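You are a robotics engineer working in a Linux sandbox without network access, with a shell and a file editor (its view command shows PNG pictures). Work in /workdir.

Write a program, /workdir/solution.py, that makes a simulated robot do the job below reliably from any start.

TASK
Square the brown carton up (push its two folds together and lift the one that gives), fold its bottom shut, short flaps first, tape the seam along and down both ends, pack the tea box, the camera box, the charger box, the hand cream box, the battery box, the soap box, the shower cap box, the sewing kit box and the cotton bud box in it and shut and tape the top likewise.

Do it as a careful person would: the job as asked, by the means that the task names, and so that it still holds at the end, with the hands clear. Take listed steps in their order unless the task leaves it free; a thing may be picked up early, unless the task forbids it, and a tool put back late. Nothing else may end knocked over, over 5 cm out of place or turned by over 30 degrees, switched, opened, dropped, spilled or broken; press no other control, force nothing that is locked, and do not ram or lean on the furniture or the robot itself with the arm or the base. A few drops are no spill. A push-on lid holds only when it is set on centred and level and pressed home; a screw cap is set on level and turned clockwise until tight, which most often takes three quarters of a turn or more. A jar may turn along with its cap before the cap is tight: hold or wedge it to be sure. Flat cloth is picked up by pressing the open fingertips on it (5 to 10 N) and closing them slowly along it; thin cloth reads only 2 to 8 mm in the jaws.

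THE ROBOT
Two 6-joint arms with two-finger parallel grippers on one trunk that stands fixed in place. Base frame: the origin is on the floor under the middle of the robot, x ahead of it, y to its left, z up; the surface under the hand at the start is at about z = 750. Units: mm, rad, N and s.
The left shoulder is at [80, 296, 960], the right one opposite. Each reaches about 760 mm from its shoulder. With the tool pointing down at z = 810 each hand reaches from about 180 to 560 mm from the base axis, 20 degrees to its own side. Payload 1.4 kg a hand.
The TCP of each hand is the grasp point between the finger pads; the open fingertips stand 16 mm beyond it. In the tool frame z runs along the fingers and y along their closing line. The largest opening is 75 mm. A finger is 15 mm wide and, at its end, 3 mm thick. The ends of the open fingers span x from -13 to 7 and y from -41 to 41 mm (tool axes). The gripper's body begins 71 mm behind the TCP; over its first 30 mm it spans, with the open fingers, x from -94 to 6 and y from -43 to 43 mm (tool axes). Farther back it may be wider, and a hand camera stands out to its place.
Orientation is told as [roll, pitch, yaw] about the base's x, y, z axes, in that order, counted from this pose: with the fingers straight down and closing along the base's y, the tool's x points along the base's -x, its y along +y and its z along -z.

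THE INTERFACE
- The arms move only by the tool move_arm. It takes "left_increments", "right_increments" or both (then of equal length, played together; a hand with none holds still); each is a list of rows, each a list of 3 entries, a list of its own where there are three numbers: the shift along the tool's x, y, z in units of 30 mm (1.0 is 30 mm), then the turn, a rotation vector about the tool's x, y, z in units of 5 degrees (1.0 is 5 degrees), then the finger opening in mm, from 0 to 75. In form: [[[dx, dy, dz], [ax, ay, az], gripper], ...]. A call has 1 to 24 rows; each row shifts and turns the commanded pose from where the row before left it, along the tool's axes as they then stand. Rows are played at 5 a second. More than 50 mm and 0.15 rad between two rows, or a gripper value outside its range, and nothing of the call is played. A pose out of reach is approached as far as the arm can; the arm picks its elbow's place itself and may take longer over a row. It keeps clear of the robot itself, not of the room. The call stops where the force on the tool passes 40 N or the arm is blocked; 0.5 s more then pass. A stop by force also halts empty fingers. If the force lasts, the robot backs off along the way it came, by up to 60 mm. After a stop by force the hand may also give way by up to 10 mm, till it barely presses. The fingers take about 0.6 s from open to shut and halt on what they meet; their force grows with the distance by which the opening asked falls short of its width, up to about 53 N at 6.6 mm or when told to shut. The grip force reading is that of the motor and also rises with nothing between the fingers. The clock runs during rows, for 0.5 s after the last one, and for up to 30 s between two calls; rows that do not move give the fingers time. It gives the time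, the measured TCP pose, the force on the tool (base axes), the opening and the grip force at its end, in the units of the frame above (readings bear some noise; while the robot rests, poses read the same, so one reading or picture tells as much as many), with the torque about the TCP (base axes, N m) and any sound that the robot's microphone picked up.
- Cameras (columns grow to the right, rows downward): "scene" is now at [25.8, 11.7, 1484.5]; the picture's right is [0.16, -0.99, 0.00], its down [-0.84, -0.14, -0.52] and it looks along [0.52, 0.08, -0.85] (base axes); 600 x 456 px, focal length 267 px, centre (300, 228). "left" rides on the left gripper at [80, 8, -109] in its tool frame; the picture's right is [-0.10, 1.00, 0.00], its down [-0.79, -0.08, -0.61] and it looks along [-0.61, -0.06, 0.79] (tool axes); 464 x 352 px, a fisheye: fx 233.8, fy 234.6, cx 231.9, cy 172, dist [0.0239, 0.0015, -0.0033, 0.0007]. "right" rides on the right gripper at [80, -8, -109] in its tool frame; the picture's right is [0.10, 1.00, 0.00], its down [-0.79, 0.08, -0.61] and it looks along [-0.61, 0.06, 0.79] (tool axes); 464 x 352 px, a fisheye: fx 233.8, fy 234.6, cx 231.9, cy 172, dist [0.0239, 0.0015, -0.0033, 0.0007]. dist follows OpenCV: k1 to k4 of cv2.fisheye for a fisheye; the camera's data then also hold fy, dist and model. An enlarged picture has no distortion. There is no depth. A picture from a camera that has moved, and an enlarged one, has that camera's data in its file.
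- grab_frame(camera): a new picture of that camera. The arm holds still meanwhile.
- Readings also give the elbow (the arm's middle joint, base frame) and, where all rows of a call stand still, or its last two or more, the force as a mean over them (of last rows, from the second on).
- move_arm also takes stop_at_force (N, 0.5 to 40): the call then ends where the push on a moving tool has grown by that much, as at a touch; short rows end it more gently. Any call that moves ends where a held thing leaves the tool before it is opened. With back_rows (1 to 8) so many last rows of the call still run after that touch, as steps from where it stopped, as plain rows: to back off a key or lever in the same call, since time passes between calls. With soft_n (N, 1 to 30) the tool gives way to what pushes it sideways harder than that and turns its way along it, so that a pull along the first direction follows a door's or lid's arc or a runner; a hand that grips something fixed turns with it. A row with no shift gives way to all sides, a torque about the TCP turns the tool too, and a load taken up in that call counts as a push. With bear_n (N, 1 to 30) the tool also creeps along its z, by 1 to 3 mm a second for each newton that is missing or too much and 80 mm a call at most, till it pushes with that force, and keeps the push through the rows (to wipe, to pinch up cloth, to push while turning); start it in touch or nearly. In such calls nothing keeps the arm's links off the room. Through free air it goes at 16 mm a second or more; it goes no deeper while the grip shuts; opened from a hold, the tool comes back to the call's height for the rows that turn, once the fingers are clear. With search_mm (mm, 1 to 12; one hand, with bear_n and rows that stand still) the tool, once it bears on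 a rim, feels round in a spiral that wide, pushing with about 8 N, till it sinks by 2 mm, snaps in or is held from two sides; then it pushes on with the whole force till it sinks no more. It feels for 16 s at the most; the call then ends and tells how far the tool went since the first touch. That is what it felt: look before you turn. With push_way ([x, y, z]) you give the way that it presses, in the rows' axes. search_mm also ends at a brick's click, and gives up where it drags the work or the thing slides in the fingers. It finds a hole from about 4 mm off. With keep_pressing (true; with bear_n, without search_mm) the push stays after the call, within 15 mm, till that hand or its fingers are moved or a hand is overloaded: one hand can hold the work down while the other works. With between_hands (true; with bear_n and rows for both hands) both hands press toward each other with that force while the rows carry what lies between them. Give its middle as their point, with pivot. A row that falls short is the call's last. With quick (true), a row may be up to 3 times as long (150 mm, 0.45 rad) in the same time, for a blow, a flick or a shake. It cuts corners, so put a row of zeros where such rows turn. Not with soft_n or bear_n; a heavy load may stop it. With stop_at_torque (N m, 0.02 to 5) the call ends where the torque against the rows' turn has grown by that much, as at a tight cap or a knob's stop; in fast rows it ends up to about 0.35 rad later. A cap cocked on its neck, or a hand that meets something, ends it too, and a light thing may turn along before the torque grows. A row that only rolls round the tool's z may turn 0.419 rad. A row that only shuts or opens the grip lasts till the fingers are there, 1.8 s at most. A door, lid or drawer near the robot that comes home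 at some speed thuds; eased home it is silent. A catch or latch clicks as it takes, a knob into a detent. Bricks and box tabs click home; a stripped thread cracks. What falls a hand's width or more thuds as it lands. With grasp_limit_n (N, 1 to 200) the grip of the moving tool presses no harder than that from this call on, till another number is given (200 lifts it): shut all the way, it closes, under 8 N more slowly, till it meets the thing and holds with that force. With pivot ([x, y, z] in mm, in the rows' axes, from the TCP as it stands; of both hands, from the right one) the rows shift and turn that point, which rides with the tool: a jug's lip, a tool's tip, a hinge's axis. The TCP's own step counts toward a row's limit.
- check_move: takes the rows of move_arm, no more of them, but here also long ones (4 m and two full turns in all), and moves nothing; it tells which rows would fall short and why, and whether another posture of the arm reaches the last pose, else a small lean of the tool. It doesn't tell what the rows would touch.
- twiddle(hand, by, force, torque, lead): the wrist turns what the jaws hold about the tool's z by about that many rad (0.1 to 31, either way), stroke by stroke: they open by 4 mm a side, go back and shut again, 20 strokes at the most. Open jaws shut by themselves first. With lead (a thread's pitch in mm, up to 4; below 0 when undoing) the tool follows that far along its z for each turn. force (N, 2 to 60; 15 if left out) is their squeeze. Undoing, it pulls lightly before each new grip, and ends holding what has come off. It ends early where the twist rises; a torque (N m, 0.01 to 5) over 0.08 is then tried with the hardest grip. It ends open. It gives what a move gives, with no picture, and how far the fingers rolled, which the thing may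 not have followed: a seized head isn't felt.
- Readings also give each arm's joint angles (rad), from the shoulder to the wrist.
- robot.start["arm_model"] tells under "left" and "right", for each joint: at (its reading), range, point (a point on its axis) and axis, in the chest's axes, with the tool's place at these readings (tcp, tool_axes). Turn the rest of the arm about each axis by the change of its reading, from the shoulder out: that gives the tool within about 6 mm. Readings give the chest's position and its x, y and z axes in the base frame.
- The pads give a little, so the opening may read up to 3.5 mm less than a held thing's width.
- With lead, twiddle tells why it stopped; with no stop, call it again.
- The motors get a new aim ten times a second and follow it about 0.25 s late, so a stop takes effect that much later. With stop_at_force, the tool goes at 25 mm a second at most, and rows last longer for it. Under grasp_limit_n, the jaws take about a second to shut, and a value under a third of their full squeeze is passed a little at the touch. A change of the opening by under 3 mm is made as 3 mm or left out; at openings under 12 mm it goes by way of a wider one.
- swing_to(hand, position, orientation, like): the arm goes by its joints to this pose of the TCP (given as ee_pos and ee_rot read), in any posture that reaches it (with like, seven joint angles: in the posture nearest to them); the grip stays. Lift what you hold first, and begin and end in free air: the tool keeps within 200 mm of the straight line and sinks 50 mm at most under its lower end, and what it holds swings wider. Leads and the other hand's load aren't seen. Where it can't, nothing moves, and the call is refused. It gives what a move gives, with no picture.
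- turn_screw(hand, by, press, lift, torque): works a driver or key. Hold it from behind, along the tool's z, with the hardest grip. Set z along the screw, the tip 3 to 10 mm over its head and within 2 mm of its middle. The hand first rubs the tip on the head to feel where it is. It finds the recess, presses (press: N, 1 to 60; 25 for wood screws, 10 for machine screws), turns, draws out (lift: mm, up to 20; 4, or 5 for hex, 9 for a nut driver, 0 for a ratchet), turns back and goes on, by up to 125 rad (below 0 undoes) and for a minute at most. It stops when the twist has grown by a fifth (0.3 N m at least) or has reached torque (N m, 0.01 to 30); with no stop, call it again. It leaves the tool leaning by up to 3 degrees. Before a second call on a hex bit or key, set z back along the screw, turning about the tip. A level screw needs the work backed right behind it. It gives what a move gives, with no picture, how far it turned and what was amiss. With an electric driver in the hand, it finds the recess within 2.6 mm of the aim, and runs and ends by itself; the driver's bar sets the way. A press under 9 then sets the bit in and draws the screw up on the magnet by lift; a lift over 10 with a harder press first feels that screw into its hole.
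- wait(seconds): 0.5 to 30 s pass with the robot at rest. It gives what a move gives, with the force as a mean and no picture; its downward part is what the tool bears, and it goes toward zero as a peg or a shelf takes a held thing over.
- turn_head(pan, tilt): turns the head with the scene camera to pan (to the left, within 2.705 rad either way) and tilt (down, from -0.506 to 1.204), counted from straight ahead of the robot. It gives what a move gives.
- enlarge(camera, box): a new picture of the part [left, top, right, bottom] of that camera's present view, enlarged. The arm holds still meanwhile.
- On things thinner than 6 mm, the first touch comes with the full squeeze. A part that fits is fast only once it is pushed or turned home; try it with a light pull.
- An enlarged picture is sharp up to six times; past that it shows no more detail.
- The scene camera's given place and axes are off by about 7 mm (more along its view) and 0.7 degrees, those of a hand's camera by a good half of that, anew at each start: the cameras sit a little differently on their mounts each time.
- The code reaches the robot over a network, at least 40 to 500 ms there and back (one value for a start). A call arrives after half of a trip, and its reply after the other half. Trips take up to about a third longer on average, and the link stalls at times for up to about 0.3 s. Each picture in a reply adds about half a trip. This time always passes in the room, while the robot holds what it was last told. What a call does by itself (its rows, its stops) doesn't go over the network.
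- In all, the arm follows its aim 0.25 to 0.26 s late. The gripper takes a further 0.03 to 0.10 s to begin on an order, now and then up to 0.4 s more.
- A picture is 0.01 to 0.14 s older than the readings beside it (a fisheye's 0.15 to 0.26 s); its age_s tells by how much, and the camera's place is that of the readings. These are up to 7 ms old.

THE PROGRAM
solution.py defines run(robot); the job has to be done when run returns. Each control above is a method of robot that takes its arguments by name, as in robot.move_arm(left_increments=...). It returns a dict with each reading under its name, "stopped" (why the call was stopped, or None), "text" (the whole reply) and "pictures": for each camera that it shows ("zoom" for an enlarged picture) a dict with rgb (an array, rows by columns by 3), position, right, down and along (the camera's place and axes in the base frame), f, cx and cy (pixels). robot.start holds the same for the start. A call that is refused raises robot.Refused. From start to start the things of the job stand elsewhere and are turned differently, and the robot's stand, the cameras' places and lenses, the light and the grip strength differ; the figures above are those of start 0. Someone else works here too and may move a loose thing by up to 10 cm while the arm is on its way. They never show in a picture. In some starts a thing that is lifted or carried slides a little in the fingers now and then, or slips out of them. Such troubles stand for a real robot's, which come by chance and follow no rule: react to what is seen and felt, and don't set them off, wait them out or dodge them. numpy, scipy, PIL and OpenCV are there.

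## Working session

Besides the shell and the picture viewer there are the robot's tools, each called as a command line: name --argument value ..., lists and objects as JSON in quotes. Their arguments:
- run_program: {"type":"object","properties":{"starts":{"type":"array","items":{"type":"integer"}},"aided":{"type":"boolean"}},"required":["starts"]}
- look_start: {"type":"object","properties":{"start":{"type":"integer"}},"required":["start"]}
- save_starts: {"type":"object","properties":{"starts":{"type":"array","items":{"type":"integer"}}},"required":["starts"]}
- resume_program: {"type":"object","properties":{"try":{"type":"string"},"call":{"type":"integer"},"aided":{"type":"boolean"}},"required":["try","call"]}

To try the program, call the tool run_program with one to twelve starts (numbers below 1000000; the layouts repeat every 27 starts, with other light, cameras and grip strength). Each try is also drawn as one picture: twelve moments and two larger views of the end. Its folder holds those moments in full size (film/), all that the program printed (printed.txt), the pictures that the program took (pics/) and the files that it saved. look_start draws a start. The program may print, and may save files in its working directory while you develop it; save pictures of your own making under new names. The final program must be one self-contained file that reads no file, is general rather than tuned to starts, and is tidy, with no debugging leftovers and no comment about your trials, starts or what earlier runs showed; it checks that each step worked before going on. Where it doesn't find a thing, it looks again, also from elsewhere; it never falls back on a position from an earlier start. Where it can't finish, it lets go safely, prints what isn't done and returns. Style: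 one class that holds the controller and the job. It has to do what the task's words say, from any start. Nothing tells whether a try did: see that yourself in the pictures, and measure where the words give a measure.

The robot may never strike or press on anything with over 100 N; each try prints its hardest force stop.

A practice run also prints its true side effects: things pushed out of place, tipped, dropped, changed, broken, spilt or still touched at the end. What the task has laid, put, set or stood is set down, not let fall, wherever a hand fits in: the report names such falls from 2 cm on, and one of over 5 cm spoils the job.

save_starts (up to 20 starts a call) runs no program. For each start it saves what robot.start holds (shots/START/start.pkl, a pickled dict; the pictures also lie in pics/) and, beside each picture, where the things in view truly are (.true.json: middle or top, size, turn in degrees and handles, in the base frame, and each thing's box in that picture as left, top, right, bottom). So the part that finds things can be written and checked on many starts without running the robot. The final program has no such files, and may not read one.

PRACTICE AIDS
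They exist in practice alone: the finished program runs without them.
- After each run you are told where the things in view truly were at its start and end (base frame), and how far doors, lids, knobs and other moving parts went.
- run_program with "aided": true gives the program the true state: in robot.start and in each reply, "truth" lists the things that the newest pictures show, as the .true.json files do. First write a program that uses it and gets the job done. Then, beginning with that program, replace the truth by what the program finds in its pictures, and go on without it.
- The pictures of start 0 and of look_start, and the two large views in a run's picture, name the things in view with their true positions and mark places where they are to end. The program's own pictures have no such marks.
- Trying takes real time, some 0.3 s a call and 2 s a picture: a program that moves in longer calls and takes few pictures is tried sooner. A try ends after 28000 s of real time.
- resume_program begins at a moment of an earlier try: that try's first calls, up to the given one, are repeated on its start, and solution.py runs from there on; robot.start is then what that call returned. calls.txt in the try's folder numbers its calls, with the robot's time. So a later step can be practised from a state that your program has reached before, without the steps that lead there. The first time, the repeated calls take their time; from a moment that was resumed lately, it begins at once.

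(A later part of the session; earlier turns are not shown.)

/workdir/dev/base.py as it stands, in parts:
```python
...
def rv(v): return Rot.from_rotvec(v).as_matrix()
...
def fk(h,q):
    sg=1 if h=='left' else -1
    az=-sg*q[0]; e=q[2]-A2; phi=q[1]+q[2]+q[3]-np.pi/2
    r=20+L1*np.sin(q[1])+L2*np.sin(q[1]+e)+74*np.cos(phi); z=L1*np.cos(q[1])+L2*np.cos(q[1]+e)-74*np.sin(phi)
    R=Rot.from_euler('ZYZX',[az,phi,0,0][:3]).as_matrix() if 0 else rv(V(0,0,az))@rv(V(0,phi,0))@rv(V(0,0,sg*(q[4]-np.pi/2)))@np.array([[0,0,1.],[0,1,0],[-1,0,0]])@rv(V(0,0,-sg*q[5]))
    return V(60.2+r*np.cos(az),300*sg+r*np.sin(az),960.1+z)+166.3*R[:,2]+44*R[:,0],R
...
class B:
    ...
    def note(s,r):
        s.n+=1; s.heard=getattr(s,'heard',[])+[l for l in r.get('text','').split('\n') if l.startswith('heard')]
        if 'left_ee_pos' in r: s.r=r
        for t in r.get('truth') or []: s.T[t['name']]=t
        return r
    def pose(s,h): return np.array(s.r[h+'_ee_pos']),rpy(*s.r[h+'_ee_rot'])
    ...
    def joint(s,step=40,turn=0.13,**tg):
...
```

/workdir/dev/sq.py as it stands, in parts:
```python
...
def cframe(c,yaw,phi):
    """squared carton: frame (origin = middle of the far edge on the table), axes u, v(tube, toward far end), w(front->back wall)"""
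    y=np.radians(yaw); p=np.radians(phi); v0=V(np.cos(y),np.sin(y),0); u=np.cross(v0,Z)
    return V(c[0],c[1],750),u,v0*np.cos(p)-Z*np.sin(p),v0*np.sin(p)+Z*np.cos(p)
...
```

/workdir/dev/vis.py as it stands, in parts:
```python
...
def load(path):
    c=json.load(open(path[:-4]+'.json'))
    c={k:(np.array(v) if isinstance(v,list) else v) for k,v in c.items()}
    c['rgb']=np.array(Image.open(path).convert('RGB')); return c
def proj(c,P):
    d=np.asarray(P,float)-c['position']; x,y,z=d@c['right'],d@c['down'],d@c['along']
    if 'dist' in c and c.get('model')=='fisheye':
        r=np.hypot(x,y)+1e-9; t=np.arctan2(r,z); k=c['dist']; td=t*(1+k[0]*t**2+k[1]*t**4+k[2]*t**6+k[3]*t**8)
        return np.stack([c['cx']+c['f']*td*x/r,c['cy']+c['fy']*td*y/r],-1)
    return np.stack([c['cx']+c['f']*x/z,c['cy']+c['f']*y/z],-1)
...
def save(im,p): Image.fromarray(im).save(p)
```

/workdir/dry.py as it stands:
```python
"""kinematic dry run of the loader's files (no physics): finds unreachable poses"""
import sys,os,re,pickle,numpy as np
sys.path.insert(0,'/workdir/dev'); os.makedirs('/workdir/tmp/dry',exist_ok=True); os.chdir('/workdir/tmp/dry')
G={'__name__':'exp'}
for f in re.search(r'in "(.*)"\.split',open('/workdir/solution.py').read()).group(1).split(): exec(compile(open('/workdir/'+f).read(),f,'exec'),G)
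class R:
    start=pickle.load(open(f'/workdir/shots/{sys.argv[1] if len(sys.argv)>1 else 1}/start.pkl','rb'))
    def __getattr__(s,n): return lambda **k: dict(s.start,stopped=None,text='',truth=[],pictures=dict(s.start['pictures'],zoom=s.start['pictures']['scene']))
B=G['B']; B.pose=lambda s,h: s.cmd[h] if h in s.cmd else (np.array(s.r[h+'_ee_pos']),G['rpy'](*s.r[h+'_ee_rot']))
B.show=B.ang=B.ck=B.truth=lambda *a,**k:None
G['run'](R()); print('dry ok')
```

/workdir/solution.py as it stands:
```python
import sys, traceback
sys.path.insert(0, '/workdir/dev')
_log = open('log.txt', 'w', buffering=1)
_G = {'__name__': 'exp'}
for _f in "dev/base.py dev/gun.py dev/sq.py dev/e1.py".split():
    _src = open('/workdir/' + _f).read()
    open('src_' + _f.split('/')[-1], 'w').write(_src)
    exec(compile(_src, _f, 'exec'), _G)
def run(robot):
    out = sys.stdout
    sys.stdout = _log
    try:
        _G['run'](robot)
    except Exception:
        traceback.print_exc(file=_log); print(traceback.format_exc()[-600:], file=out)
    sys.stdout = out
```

```bash
cd /workdir
cat > dev/e1.py <<'E'
def run(robot):
    s=B(robot); rng=np.random.default_rng(1); D=[]
    bx=[np.array(t['centre']) for n,t in s.T.items() if n.endswith(' box')]; c=np.mean(bx,0)
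    for i in range(22):
        tg={}
        for h,sg in(('left',1),('right',-1)):
            while 1:
                if i%3==2: p,R=s.cmd[h]; p=p+rng.normal(0,20,3); R=R@rv(rng.normal(0,.08,3))
                else:
                    p=V(rng.uniform(330,600),rng.uniform(90,260) if sg>0 else rng.uniform(-330,-130),rng.uniform(860,1000))
                    l=rng.uniform(0,60); az=-sg*rng.uniform(-10,50); R=zx(V(sn(l)*cs(az),sn(l)*sn(az),-cs(l)),-V(cs(az),sn(az),0))@rv(Z*rng.uniform(-1,1))
                if ik(h,p,R)[1]>.15 and p[2]>850 and sg*p[1]>85: break
            tg[h]=(p,R,0)
        q0={h:s.q(h) for h in H}
        s.joint(**tg)
        for h in H:
            r=s.note(robot.grab_frame(camera=h)); p={k:v for k,v in r['pictures'][h].items() if k!='rgb'}
            D.append(dict(h=h,i=i,q0=q0[h],qc=ik(h,*s.cmd[h])[0],q=s.q(h),pose=s.pose(h),cmd=s.cmd[h],cam=p,truth=r.get('truth'),F=s.r[h+'_wrist_force']))
        if i%4==0: r=s.note(robot.grab_frame(camera='scene')); D.append(dict(h='scene',i=i,cam={k:v for k,v in r['pictures']['scene'].items() if k!='rgb'},truth=r.get('truth'),poses={h:s.pose(h) for h in H}))
    pickle.dump(D,open('D.pkl','wb')); print('t',s.r['t'])
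E
python3 dry.py 0 | tail -1
```

```text
dry ok
numpy/_core/fromnumeric.py:3860: RuntimeWarning: Mean of empty slice.
  return _methods._mean(a, axis=axis, dtype=dtype,
numpy/_core/_methods.py:144: RuntimeWarning: invalid value encountered in scalar divide
  ret = ret.dtype.type(ret / rcount)
```

run_program --starts '[0,1,2]' --aided true

```text
start 0: the program ran to its end; ended at 55 s after 72 calls; force stops 0; side effects: none; picture: runs/058_start0/film.png
truly, at the start (base frame, mm): brown carton middle [375.0, -38.0, 752.0], turned -78.0 degrees; tea box middle [364.0, 145.0, 773.0], turned -100.0 degrees; brown carton inside top [331.0, -47.0, 838.0], turned -78.0 degrees; camera box middle [471.0, 197.0, 772.0], turned -64.0 degrees; charger box middle [549.0, 112.0, 767.0], turned 169.0 degrees; hand cream box middle [350.0, 265.0, 768.0], turned 124.0 degrees; battery box middle [645.0, 132.0, 764.0], turned 36.0 degrees; soap box middle [647.0, 230.0, 762.0], turned 177.0 degrees; shower cap box middle [362.0, 346.0, 762.0], turned -168.0 degrees; sewing kit box middle [495.0, 290.0, 760.0], turned 75.0 degrees; cotton bud box middle [628.0, -119.0, 761.0], turned -148.0 degrees; brown carton front bottom flap middle [283.0, -57.0, 752.0], turned to 0.0 degrees (shut 90.0, open 0.0); brown carton left bottom flap middle [279.0, -22.0, 759.0], turned to 0.0 degrees (shut 90.0, open 0.0); brown carton left wall middle [367.0, -4.0, 759.0], turned to 2.0 degrees (shut 90.0, open 0.0); brown carton back bottom flap middle [317.0, -223.0, 762.0], turned to 0.0 degrees (shut 90.0, open 0.0); brown carton back wall middle [409.0, -204.0, 762.0], turned to 178.0 degrees (shut 90.0, open 0.0)
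truly, at the end (base frame, mm): brown carton middle [375.0, -38.0, 752.0], turned -78.0 degrees; tea box middle [364.0, 145.0, 773.0], turned -100.0 degrees; brown carton inside top [331.0, -47.0, 838.0], turned -78.0 degrees; camera box middle [471.0, 197.0, 772.0], turned -64.0 degrees; charger box middle [549.0, 112.0, 767.0], turned 169.0 degrees; hand cream box middle [350.0, 265.0, 768.0], turned 124.0 degrees; battery box middle [645.0, 132.0, 764.0], turned 36.0 degrees; soap box middle [647.0, 230.0, 762.0], turned 177.0 degrees; shower cap box middle [362.0, 346.0, 762.0], turned -168.0 degrees; sewing kit box middle [495.0, 290.0, 760.0], turned 75.0 degrees; cotton bud box middle [628.0, -119.0, 761.0], turned -148.0 degrees; brown carton back bottom flap middle [317.0, -223.0, 762.0], turned to 0.0 degrees (shut 90.0, open 0.0); brown carton back wall middle [409.0, -204.0, 762.0], turned to 178.0 degrees (shut 90.0, open 0.0); brown carton back top flap middle [501.0, -185.0, 762.0], turned to 0.0 degrees (shut 90.0, open 0.0); brown carton front bottom flap middle [283.0, -57.0, 752.0], turned to 0.0 degrees (shut 90.0, open 0.0); brown carton left bottom flap middle [279.0, -22.0, 759.0], turned to 0.0 degrees (shut 90.0, open 0.0)
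truly, parts that move: brown carton front bottom flap turns from 90 (shut) to 0 (open) degrees: 0 at the start, 0 to 0 on the way, 0 at the end; brown carton left bottom flap turns from 90 (shut) to 0 (open) degrees: 0 at the start, 0 to 0 on the way, 0 at the end; brown carton left wall turns from 90 (shut) to 0 (open) degrees: 2 at the start, 2 to 2 on the way, 2 at the end; brown carton back bottom flap turns from 90 (shut) to 0 (open) degrees: 0 at the start, 0 to 0 on the way, 0 at the end; brown carton back wall turns from 90 (shut) to 0 (open) degrees: 178 at the start, 178 to 178 on the way, 178 at the end; brown carton back top flap turns from 90 (shut) to 0 (open) degrees: 0 at the start, 0 to 0 on the way, 0 at the end; brown carton front top flap turns from 90 (shut) to 0 (open) degrees: 0 at the start, 0 to 0 on the way, 0 at the end; brown carton left top flap turns from 90 (shut) to 0 (open) degrees: 0 at the start, 0 to 0 on the way, 0 at the end

start 1: the program ran to its end; ended at 53 s after 72 calls; force stops 0; side effects: none; picture: runs/058_start1/film.png
truly, at the start (base frame, mm): brown carton middle [470.0, -60.0, 752.0], turned -90.0 degrees; tea box middle [409.0, 318.0, 773.0], turned -147.0 degrees; brown carton inside top [425.0, -60.0, 838.0], turned -90.0 degrees; camera box middle [517.0, 304.0, 772.0], turned 94.0 degrees; charger box middle [616.0, 211.0, 767.0], turned -134.0 degrees; hand cream box middle [540.0, 130.0, 768.0], turned -87.0 degrees; battery box middle [711.0, -104.0, 764.0], turned -3.0 degrees; soap box middle [449.0, 214.0, 762.0], turned 11.0 degrees; shower cap box middle [713.0, 95.0, 762.0], turned -14.0 degrees; sewing kit box middle [340.0, 221.0, 760.0], turned 140.0 degrees; cotton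 bud box middle [660.0, -239.0, 761.0], turned 65.0 degrees; blue tape gun middle [488.0, -461.0, 779.0], turned 2.0 degrees; brown carton back bottom flap middle [376.0, -230.0, 762.0], turned to 0.0 degrees (shut 90.0, open 0.0); brown carton left bottom flap middle [380.0, -25.0, 759.0], turned to 0.0 degrees (shut 90.0, open 0.0); brown carton left wall middle [470.0, -25.0, 759.0], turned to 2.0 degrees (shut 90.0, open 0.0); brown carton front bottom flap middle [376.0, -60.0, 752.0], turned to 0.0 degrees (shut 90.0, open 0.0)
truly, at the end (base frame, mm): brown carton middle [470.0, -60.0, 752.0], turned -90.0 degrees; tea box middle [409.0, 318.0, 773.0], turned -147.0 degrees; brown carton inside top [425.0, -60.0, 838.0], turned -90.0 degrees; camera box middle [517.0, 304.0, 772.0], turned 94.0 degrees; charger box middle [616.0, 211.0, 767.0], turned -134.0 degrees; hand cream box middle [540.0, 130.0, 768.0], turned -87.0 degrees; battery box middle [711.0, -104.0, 764.0], turned -3.0 degrees; soap box middle [449.0, 214.0, 762.0], turned 11.0 degrees; shower cap box middle [713.0, 95.0, 762.0], turned -14.0 degrees; sewing kit box middle [340.0, 221.0, 760.0], turned 140.0 degrees; cotton bud box middle [660.0, -239.0, 761.0], turned 65.0 degrees; brown carton back bottom flap middle [376.0, -230.0, 762.0], turned to 0.0 degrees (shut 90.0, open 0.0); brown carton back wall middle [470.0, -230.0, 762.0], turned to 178.0 degrees (shut 90.0, open 0.0); brown carton front bottom flap middle [376.0, -60.0, 752.0], turned to 0.0 degrees (shut 90.0, open 0.0); brown carton left bottom flap middle [380.0, -25.0, 759.0], turned to 0.0 degrees (shut 90.0, open 0.0); brown carton back top flap middle [564.0, -230.0, 762.0], turned to 0.0 degrees (shut 90.0, open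 0.0)
truly, parts that move: brown carton back bottom flap turns from 90 (shut) to 0 (open) degrees: 0 at the start, 0 to 0 on the way, 0 at the end; brown carton left bottom flap turns from 90 (shut) to 0 (open) degrees: 0 at the start, 0 to 0 on the way, 0 at the end; brown carton left wall turns from 90 (shut) to 0 (open) degrees: 2 at the start, 2 to 2 on the way, 2 at the end; brown carton front bottom flap turns from 90 (shut) to 0 (open) degrees: 0 at the start, 0 to 0 on the way, 0 at the end; brown carton back wall turns from 90 (shut) to 0 (open) degrees: 178 at the start, 178 to 178 on the way, 178 at the end; brown carton back top flap turns from 90 (shut) to 0 (open) degrees: 0 at the start, 0 to 0 on the way, 0 at the end; brown carton right bottom flap turns from 90 (shut) to 0 (open) degrees: -0 at the start, -0 to -0 on the way, -0 at the end; brown carton right wall turns from 90 (shut) to 0 (open) degrees: 2 at the start, 2 to 2 on the way, 2 at the end

start 2: the program ran to its end; ended at 55 s after 72 calls; force stops 0; side effects: none; picture: runs/058_start2/film.png
truly, at the start (base frame, mm): tea box middle [472.0, 274.0, 773.0], turned 117.0 degrees; brown carton inside top [455.0, -137.0, 838.0], turned -83.0 degrees; camera box middle [668.0, 70.0, 772.0], turned 149.0 degrees; charger box middle [589.0, 296.0, 767.0], turned -136.0 degrees; hand cream box middle [507.0, 61.0, 768.0], turned 39.0 degrees; battery box middle [697.0, -161.0, 764.0], turned -80.0 degrees; soap box middle [404.0, 134.0, 762.0], turned -99.0 degrees; shower cap box middle [693.0, -30.0, 762.0], turned 91.0 degrees; sewing kit box middle [715.0, 159.0, 760.0], turned 148.0 degrees; brown carton left bottom flap middle [406.0, -108.0, 759.0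], turned to 0.0 degrees (shut 90.0, open 0.0); brown carton front bottom flap middle [406.0, -143.0, 752.0], turned to 0.0 degrees (shut 90.0, open 0.0); brown carton left wall middle [495.0, -96.0, 759.0], turned to 2.0 degrees (shut 90.0, open 0.0); brown carton back bottom flap middle [428.0, -311.0, 762.0], turned to 0.0 degrees (shut 90.0, open 0.0); brown carton back wall middle [521.0, -300.0, 762.0], turned to 178.0 degrees (shut 90.0, open 0.0); brown carton left top flap middle [584.0, -85.0, 759.0], turned to 0.0 degrees (shut 90.0, open 0.0); brown carton front top flap middle [592.0, -119.0, 752.0], turned to 0.0 degrees (shut 90.0, open 0.0)
truly, at the end (base frame, mm): brown carton middle [499.0, -131.0, 752.0], turned -83.0 degrees; tea box middle [472.0, 274.0, 773.0], turned 117.0 degrees; brown carton inside top [455.0, -137.0, 838.0], turned -83.0 degrees; camera box middle [668.0, 70.0, 772.0], turned 149.0 degrees; charger box middle [589.0, 296.0, 767.0], turned -136.0 degrees; hand cream box middle [507.0, 61.0, 768.0], turned 39.0 degrees; battery box middle [697.0, -161.0, 764.0], turned -80.0 degrees; soap box middle [404.0, 134.0, 762.0], turned -99.0 degrees; shower cap box middle [693.0, -30.0, 762.0], turned 91.0 degrees; sewing kit box middle [715.0, 159.0, 760.0], turned 148.0 degrees; cotton bud box middle [731.0, -290.0, 761.0], turned -51.0 degrees; brown carton front bottom flap middle [406.0, -143.0, 752.0], turned to 0.0 degrees (shut 90.0, open 0.0); brown carton left bottom flap middle [406.0, -108.0, 759.0], turned to 0.0 degrees (shut 90.0, open 0.0); brown carton back bottom flap middle [428.0, -311.0, 762.0], turned to 0.0 degrees (shut 90.0, open 0.0); brown carton left wall middle [495.0, -96.0, 759.0], turned to 2.0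 degrees (shut 90.0, open 0.0); brown carton back wall middle [521.0, -300.0, 762.0], turned to 178.0 degrees (shut 90.0, open 0.0)
truly, parts that move: brown carton left bottom flap turns from 90 (shut) to 0 (open) degrees: 0 at the start, 0 to 0 on the way, 0 at the end; brown carton front bottom flap turns from 90 (shut) to 0 (open) degrees: 0 at the start, 0 to 0 on the way, 0 at the end; brown carton left wall turns from 90 (shut) to 0 (open) degrees: 2 at the start, 2 to 2 on the way, 2 at the end; brown carton back bottom flap turns from 90 (shut) to 0 (open) degrees: 0 at the start, 0 to 0 on the way, 0 at the end; brown carton back wall turns from 90 (shut) to 0 (open) degrees: 178 at the start, 178 to 178 on the way, 178 at the end; brown carton left top flap turns from 90 (shut) to 0 (open) degrees: 0 at the start, 0 to 0 on the way, 0 at the end; brown carton front top flap turns from 90 (shut) to 0 (open) degrees: 0 at the start, 0 to 0 on the way, 0 at the end; brown carton back top flap turns from 90 (shut) to 0 (open) degrees: 0 at the start, 0 to 0 on the way, 0 at the end
```

```bash
cd /workdir; ls -d runs/* | tail -3; for d in $(ls -d runs/* | tail -3); do tail -2 $d/log.txt; stat -c '%y' $d/src_e1.py $d/D.pkl; done
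```

```text
runs/058_start0
runs/058_start1
runs/058_start2
t 54.9
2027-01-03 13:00:41.852148478 +0000
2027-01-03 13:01:48.340377968 +0000
t 52.6
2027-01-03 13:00:41.851390338 +0000
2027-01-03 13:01:43.926021977 +0000
t 54.5
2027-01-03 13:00:41.916970995 +0000
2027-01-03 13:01:47.546548097 +0000
```

```bash
cd /workdir && cat > tmp/an.py <<'E'
import sys; sys.path.insert(0,'dev')
exec(open('dev/base.py').read())
from scipy.optimize import least_squares
np.set_printoptions(precision=2,suppress=True,linewidth=200)
CORN=np.array([(i,j,k) for i in(-.5,.5) for j in(-.5,.5) for k in(-.5,.5)])
def corners(t):
    sz=t['size'] if t['tilt']<45 else [t['size'][0],t['size'][2],t['size'][1]]
    return np.array(t['centre'])+(CORN*sz)@rv(Z*np.radians(t['yaw'])).T
def truecam(cam,truth):
    cam={k:np.array(v) if isinstance(v,list) else v for k,v in cam.items()}
    W,Hh=(464,352) if 'dist' in cam else (600,456)
    bs=[t for t in truth if t['name'].endswith(' box') and 'box' in t and t['box'][0]>2 and t['box'][1]>2 and t['box'][2]<W-2 and t['box'][3]<Hh-2]
    if len(bs)<4: return
    def res(x):
        Q=rv(x[3:]/200); c=dict(cam,position=cam['position']+x[:3],**{k:Q@cam[k] for k in('right','down','along')})
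        return np.concatenate([np.r_[u.min(0),u.max(0)]-t['box'] for t in bs for u in[proj(c,corners(t))]])
    r=least_squares(res,np.zeros(6),loss='soft_l1'); return r.x[:3],r.x[3:]/200,np.sqrt((r.fun**2).mean()),len(bs)
for st in(0,1,2):
    D=pickle.load(open(f'runs/058_start{st}/D.pkl','rb'))
    for h in('left','right'):
        d=[x for x in D if x['h']==h]; E=np.degrees([x['q']-x['qc'] for x in d]); dq=np.degrees([x['qc']-x['q0'] for x in d])
        out=[]
        for j in range(6):
            m=np.abs(dq[:,j])>4; A=np.c_[np.sign(dq[m,j]),np.ones(m.sum())]; c=np.linalg.lstsq(A,E[m,j],rcond=None)[0]; out.append(f'{c[0]:.2f}{c[1]:+.2f}±{(E[m,j]-A@c).std():.2f}')
        print(st,h,*out,'pos err rms',np.sqrt(np.mean([(x['pose'][0]-x['cmd'][0])**2 for x in d],0)),'fk',np.abs([fk(h,x['q'])[0]-x['pose'][0] for x in d]).max(0))
    for x in D:
        r=truecam(x['cam'],x['truth'] or [])
        if r is None: continue
        if x['h']=='scene': print('  scene',r[0],np.degrees(r[1]),round(r[2],2)); continue
        p,R=x['pose']; tcp=np.array(x['cam']['position'])+r[0]+rv(r[1])@(p-x['cam']['position'])-p
        print('  ',x['h'][0],x['i'],'tcp err',tcp.round(0),'rot(tool)',np.degrees(R.T@r[1]).round(1),'rot(base)',np.degrees(r[1]).round(1),round(r[2],1),r[3],'q',np.degrees(x['q']).round(0))
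E
python3 tmp/an.py
```

```text
0 left -0.25+0.07±0.09 -0.67-0.04±0.21 -0.57+0.13±0.22 -0.48+0.11±0.19 -0.43+0.03±0.18 -0.35+0.09±0.13 pos err rms [2.18 1.67 3.39] fk [0.62 0.58 0.55]
0 right -0.18+0.03±0.10 -0.69-0.06±0.23 -0.65+0.04±0.16 -0.46+0.08±0.19 -0.49+0.02±0.16 -0.45-0.02±0.16 pos err rms [2.27 1.56 2.86] fk [0.65 0.61 0.63]
1 left -0.33+0.03±0.13 -0.61-0.06±0.28 -0.63+0.06±0.24 -0.56+0.13±0.22 -0.43+0.03±0.16 -0.47-0.01±0.14 pos err rms [2.23 2.09 2.89] fk [0.53 0.49 0.5 ]
1 right -0.22+0.06±0.17 -0.64-0.17±0.33 -0.55+0.19±0.28 -0.59-0.08±0.24 -0.40+0.06±0.15 -0.39+0.08±0.16 pos err rms [2.23 1.76 3.25] fk [0.73 0.61 0.67]
2 left -0.18+0.07±0.13 -0.75-0.07±0.27 -0.69+0.18±0.37 -0.61+0.05±0.33 -0.45+0.01±0.16 -0.39+0.03±0.23 pos err rms [2.12 2.26 3.74] fk [0.6  0.66 0.83]
2 right -0.37+0.10±0.17 -0.64+0.12±0.28 -0.49-0.13±0.33 -0.58+0.09±0.32 -0.48+0.13±0.18 -0.46+0.10±0.15 pos err rms [2.34 2.08 3.11] fk [0.76 0.58 0.89]
```

```bash
cd /workdir && python3 -c "
import pickle
D=pickle.load(open('runs/058_start1/D.pkl','rb'))
print(D[0]['truth'][:3]); print(D[0]['cam']); print(D[2]['truth'][:2])
"; ls runs/058_start1/pics | head; ls runs/058_start1
```

```text
[{'name': 'brown carton', 'centre': [470.0, -60.0, 752.0], 'size': [240.0, 101.0, 4.0], 'yaw': -90.0, 'tilt': 0, 'foot_top_z': [750.0, 753.0]}, {'name': 'tea box', 'centre': [409.0, 318.0, 773.0], 'size': [66.0, 46.0, 62.0], 'yaw': -147.0, 'tilt': 90, 'foot_top_z': [750.0, 796.0]}, {'name': 'brown carton inside', 'top': [425.0, -60.0, 838.0], 'size': [228.0, 158.0], 'yaw': -90.0}]
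{'position': array([335.3, 266.1, 871.5]), 'right': array([ 0.111 ,  0.9926, -0.0493]), 'down': array([-0.0568,  0.0558,  0.9968]), 'along': array([ 0.9922, -0.1078,  0.0626]), 'f': 233.8, 'cx': 231.9, 'cy': 172.0, 'fy': 234.6, 'dist': array([ 0.0239,  0.0015, -0.0033,  0.0007]), 'model': 'fisheye', 'age_s': 0.243}
[{'name': 'brown carton', 'centre': [470.0, -60.0, 752.0], 'size': [240.0, 101.0, 4.0], 'yaw': -90.0, 'tilt': 0, 'foot_top_z': [750.0, 753.0]}, {'name': 'tea box', 'centre': [409.0, 318.0, 773.0], 'size': [66.0, 46.0, 62.0], 'yaw': -147.0, 'tilt': 90, 'foot_top_z': [750.0, 796.0]}]
000_left.json
000_left.png
000_right.json
000_right.png
000_scene.json
000_scene.png
002_left.json
002_left.png
003_right.json
003_right.png
D.pkl
calls.txt
film
film.png
log.txt
pics
printed.txt
solution.py
src_base.py
src_e1.py
src_gun.py
src_sq.py
```

```bash
cd /workdir && cat > tmp/an2.py <<'E'
import sys; sys.path.insert(0,'dev')
exec(open('tmp/an.py').read().split('for st in')[0])
import cv2, vis
ims=[]
for st in(0,1,2):
    D=pickle.load(open(f'runs/058_start{st}/D.pkl','rb')); fs=sorted(glob.glob(f'runs/058_start{st}/pics/*left.png'))[1:]
    d=[x for x in D if x['h']=='left']
    for i in(1,4,7,10):
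        c=vis.load(fs[i]); im=c['rgb'].copy()
        for t in d[i]['truth']:
            if t['name'].endswith(' box'):
                u=proj(c,corners(t)); cv2.polylines(im,[cv2.convexHull(u.astype(np.int32))],True,(255,0,255),1)
        u=proj(c,d[i]['pose'][0]+17*d[i]['pose'][1][:,2]); cv2.circle(im,tuple(u.astype(int)),2,(255,0,0),-1)
        ims.append(im)
vis.save(np.vstack([np.hstack(ims[i*4:i*4+4]) for i in range(3)]),'tmp/a.png')
E
python3 tmp/an2.py
```

```text
(no output)
```

View /workdir/tmp/a.png

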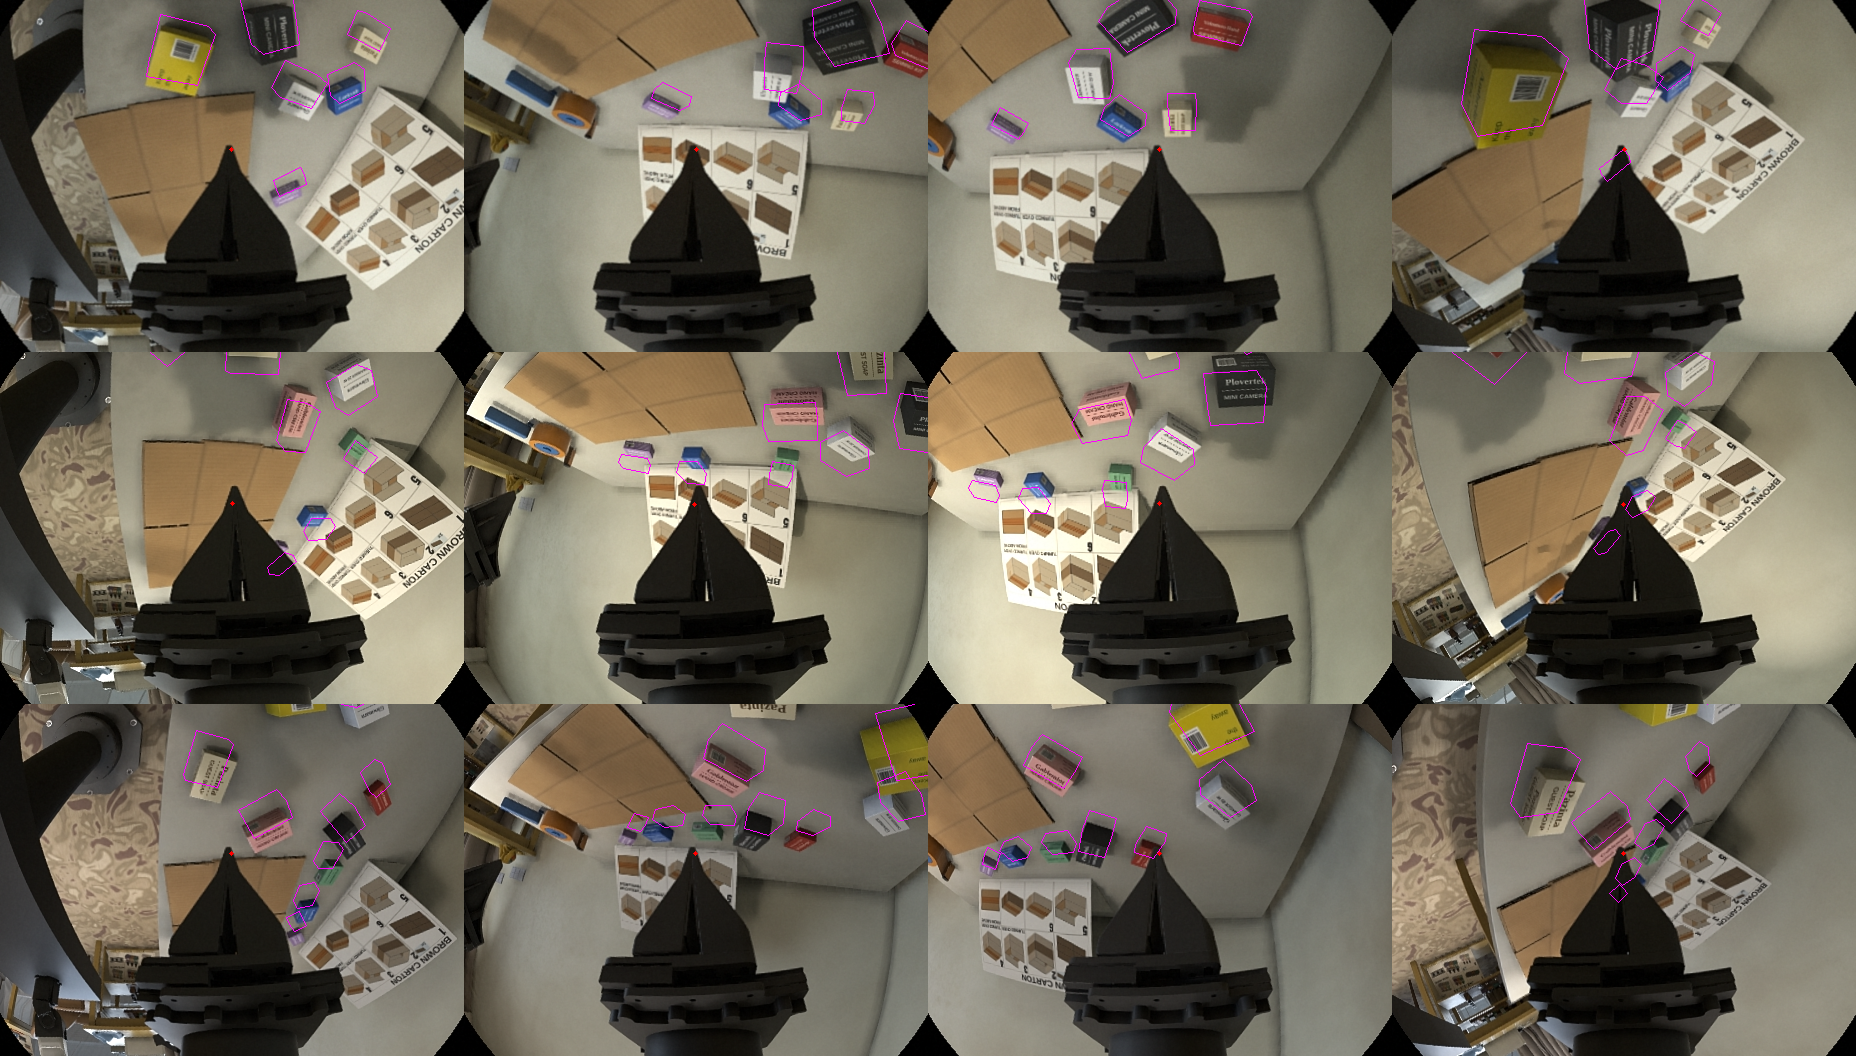

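```bash
cd /workdir
cat > tmp/t4.py <<'E'
import sys; sys.path.insert(0,'dev')
for f in 'base gun sq body'.split(): exec(open(f'dev/{f}.py').read())
def pp(h,E,yaw,phi,pitch,hh,Lf=245,dz=0):
    O,u,v,w=cframe(E,yaw,phi); sg=1 if h=='right' else -1
    p=O+u*120*sg+w*hh-v*Lf+Z*dz; v0=V(cs(yaw),sn(yaw),0)
    return p,zx(v0*cs(pitch)-Z*sn(pitch),-v0*sn(pitch)-Z*cs(pitch))
def rng_(h,E,yaw,phi,hh,dz=0):
    ok=[p for p in range(-20,125,2) for w in [pp(h,E,yaw,phi,p,hh,dz=dz)] if ik(h,*w)[1]>.05 and (w[0]+w[1]@V(88,0,-118))[2]>750+28]
    return (min(ok),max(ok)) if ok else None
for hh in(60,95,130):
    print('h',hh)
    for xe in(510,606,660):
        print('  start far edge',xe,[[rng_(h,(xe,y),0,0,hh) for h in H] for y in(0,-95,-170)])
    for xe in(280,320,360):
        print('  end edge',xe,[[rng_(h,(xe,y),yw,70,hh,5) for h in H] for y,yw in((0,0),(-80,0),(-80,15),(-150,0))])
E
python3 tmp/t4.py
```

```text
h 60
  start far edge 510 [[(26, 124), (26, 124)], [(26, 124), (46, 124)], [(26, 120), (52, 124)]]
  start far edge 606 [[(26, 120), (26, 120)], [(26, 112), (26, 122)], [(26, 100), (32, 124)]]
  start far edge 660 [[(26, 108), (26, 108)], [(26, 100), (26, 114)], [(26, 86), (26, 114)]]
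  end edge 280 [[(-2, 94), (-2, 94)], [(0, 90), (2, 94)], [(28, 96), (2, 94)], [(2, 82), (14, 94)]]
  end edge 320 [[(-4, 92), (-4, 92)], [(-4, 88), (2, 94)], [(14, 90), (2, 92)], [(-2, 78), (2, 94)]]
  end edge 360 [[(-6, 88), (-6, 88)], [(-4, 84), (0, 92)], [(6, 84), (-2, 88)], [(-6, 74), (2, 92)]]
h 95
  start far edge 510 [[(10, 124), (10, 124)], [(10, 124), (40, 124)], [(10, 116), (46, 124)]]
  start far edge 606 [[(12, 116), (12, 116)], [(10, 108), (22, 118)], [(10, 96), (30, 120)]]
  start far edge 660 [[(10, 106), (10, 106)], [(10, 98), (14, 110)], [(10, 84), (16, 110)]]
  end edge 280 [[(-4, 88), (-4, 88)], [(-4, 84), (0, 90)], [(16, 86), (0, 90)], [(-2, 76), (2, 90)]]
  end edge 320 [[(-8, 86), (-8, 86)], [(-6, 82), (-2, 88)], [(6, 82), (-4, 86)], [(-6, 72), (0, 90)]]
  end edge 360 [[(-8, 84), (-8, 84)], [(-8, 78), (-8, 86)], [(-2, 78), (-12, 84)], [(-8, 68), (-2, 88)]]
h 130
  start far edge 510 [[(6, 124), (6, 124)], [(2, 120), (30, 124)], [(0, 110), (36, 124)]]
  start far edge 606 [[(8, 110), (8, 110)], [(2, 102), (20, 114)], [(0, 92), (24, 114)]]
  start far edge 660 [[(6, 102), (6, 102)], [(2, 94), (10, 106)], [(-2, 80), (12, 106)]]
  end edge 280 [[(-8, 84), (-8, 84)], [(-6, 78), (-4, 86)], [(6, 78), (-6, 84)], [(-6, 70), (-2, 86)]]
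  end edge 320 [[(-10, 82), (-10, 82)], [(-8, 76), (-8, 84)], [(2, 76), (-14, 82)], [(-8, 66), (-4, 86)]]
  end edge 360 [[(-10, 78), (-10, 78)], [(-10, 72), (-12, 82)], [(-4, 72), (-14, 78)], [(-10, 62), (-12, 82)]]
```

```bash
cd /workdir && grep -h STOP runs/*/log.txt | cut -c1-200 | sort | uniq -c | sort -rn | head -20; grep -h -i -A22 "^t:" runs/019_start1/log.txt | head -40; head -5 runs/057_start1/calls.txt | cut -c1-200; cat runs/057_start1/printed.txt | head
```

```text
      6 STOP stopped in row 6 (left hand): the force on the tool passed its limit at 40 N (the readings are from after the stop); the commanded pose is now the measured one
      2 STOP stopped in row 3 (right hand): the held thing left the tool; the commanded pose is now the measured one
      1 STOP stopped in row 6 (right hand): the held thing left the tool; the commanded pose is now the measured one
      1 STOP stopped in row 5 (right hand): the held thing left the tool; the commanded pose is now the measured one
      1 STOP stopped in row 24 (right hand): the held thing left the tool; the commanded pose is now the measured one
      1 STOP stopped in row 23 (right hand): the held thing left the tool; the commanded pose is now the measured one
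      1 STOP stopped in row 1 (right hand): the held thing left the tool; the commanded pose is now the measured one
t: 10.7
left_ee_pos: [467.4, 83.9, 849.5]
left_ee_rot: [-0.385, 0.005, -0.005]
left_wrist_force: [-4.4, 1.5, 0.1]
left_wrist_torque: [0.09, 0.04, -0.07]
left_opening: 0.0
left_gripper_force: 39.9
left_joint angles: [0.328, 0.873, 0.0, 1.15, 0.995, 1.204, 0.346]
left_elbow: [270.0, 228.9, 1129.9]
right_ee_pos: [398.2, -608.1, 869.2]
right_ee_rot: [0.019, 0.012, 0.667]
right_wrist_force: [5.3, -3.5, -0.8]
right_wrist_torque: [-0.02, 0.02, -0.04]
right_opening: 59.9
right_gripper_force: 0.1
right_joint angles: [-0.642, 0.864, 0.0, 1.037, 1.264, 1.578, -1.309]
right_elbow: [236.9, -432.2, 1131.8]
right joints allow a turn about the tool's z of: [3.491, -0.698]
chest position: [0.1, -0.0, 959.9]
chest axes: [[1.0, 0.0, 0.0], [0.0, 1.0, 0.0], [0.0, 0.0, 1.0]]
head pan, tilt: [0.035, 1.04]
 l p=[464.9  81.  762.8] err=[ 11.9 -14.4  39.7] [-4.7 -1.7  0.7] F=[-5.0, 2.5, 11.9] op=0.0
 r p=[ 464.5 -369.9  775.4] err=[ 6.4  1.5 19.9] [ 1.5 -1.8 -0.2] F=[1.2, -2.6, 6.9] op=25.5
1 2.2 s move_arm
2 4.2 s move_arm
3 5.7 s move_arm
4 10.7 s move_arm
5 13.3 s move_arm
```

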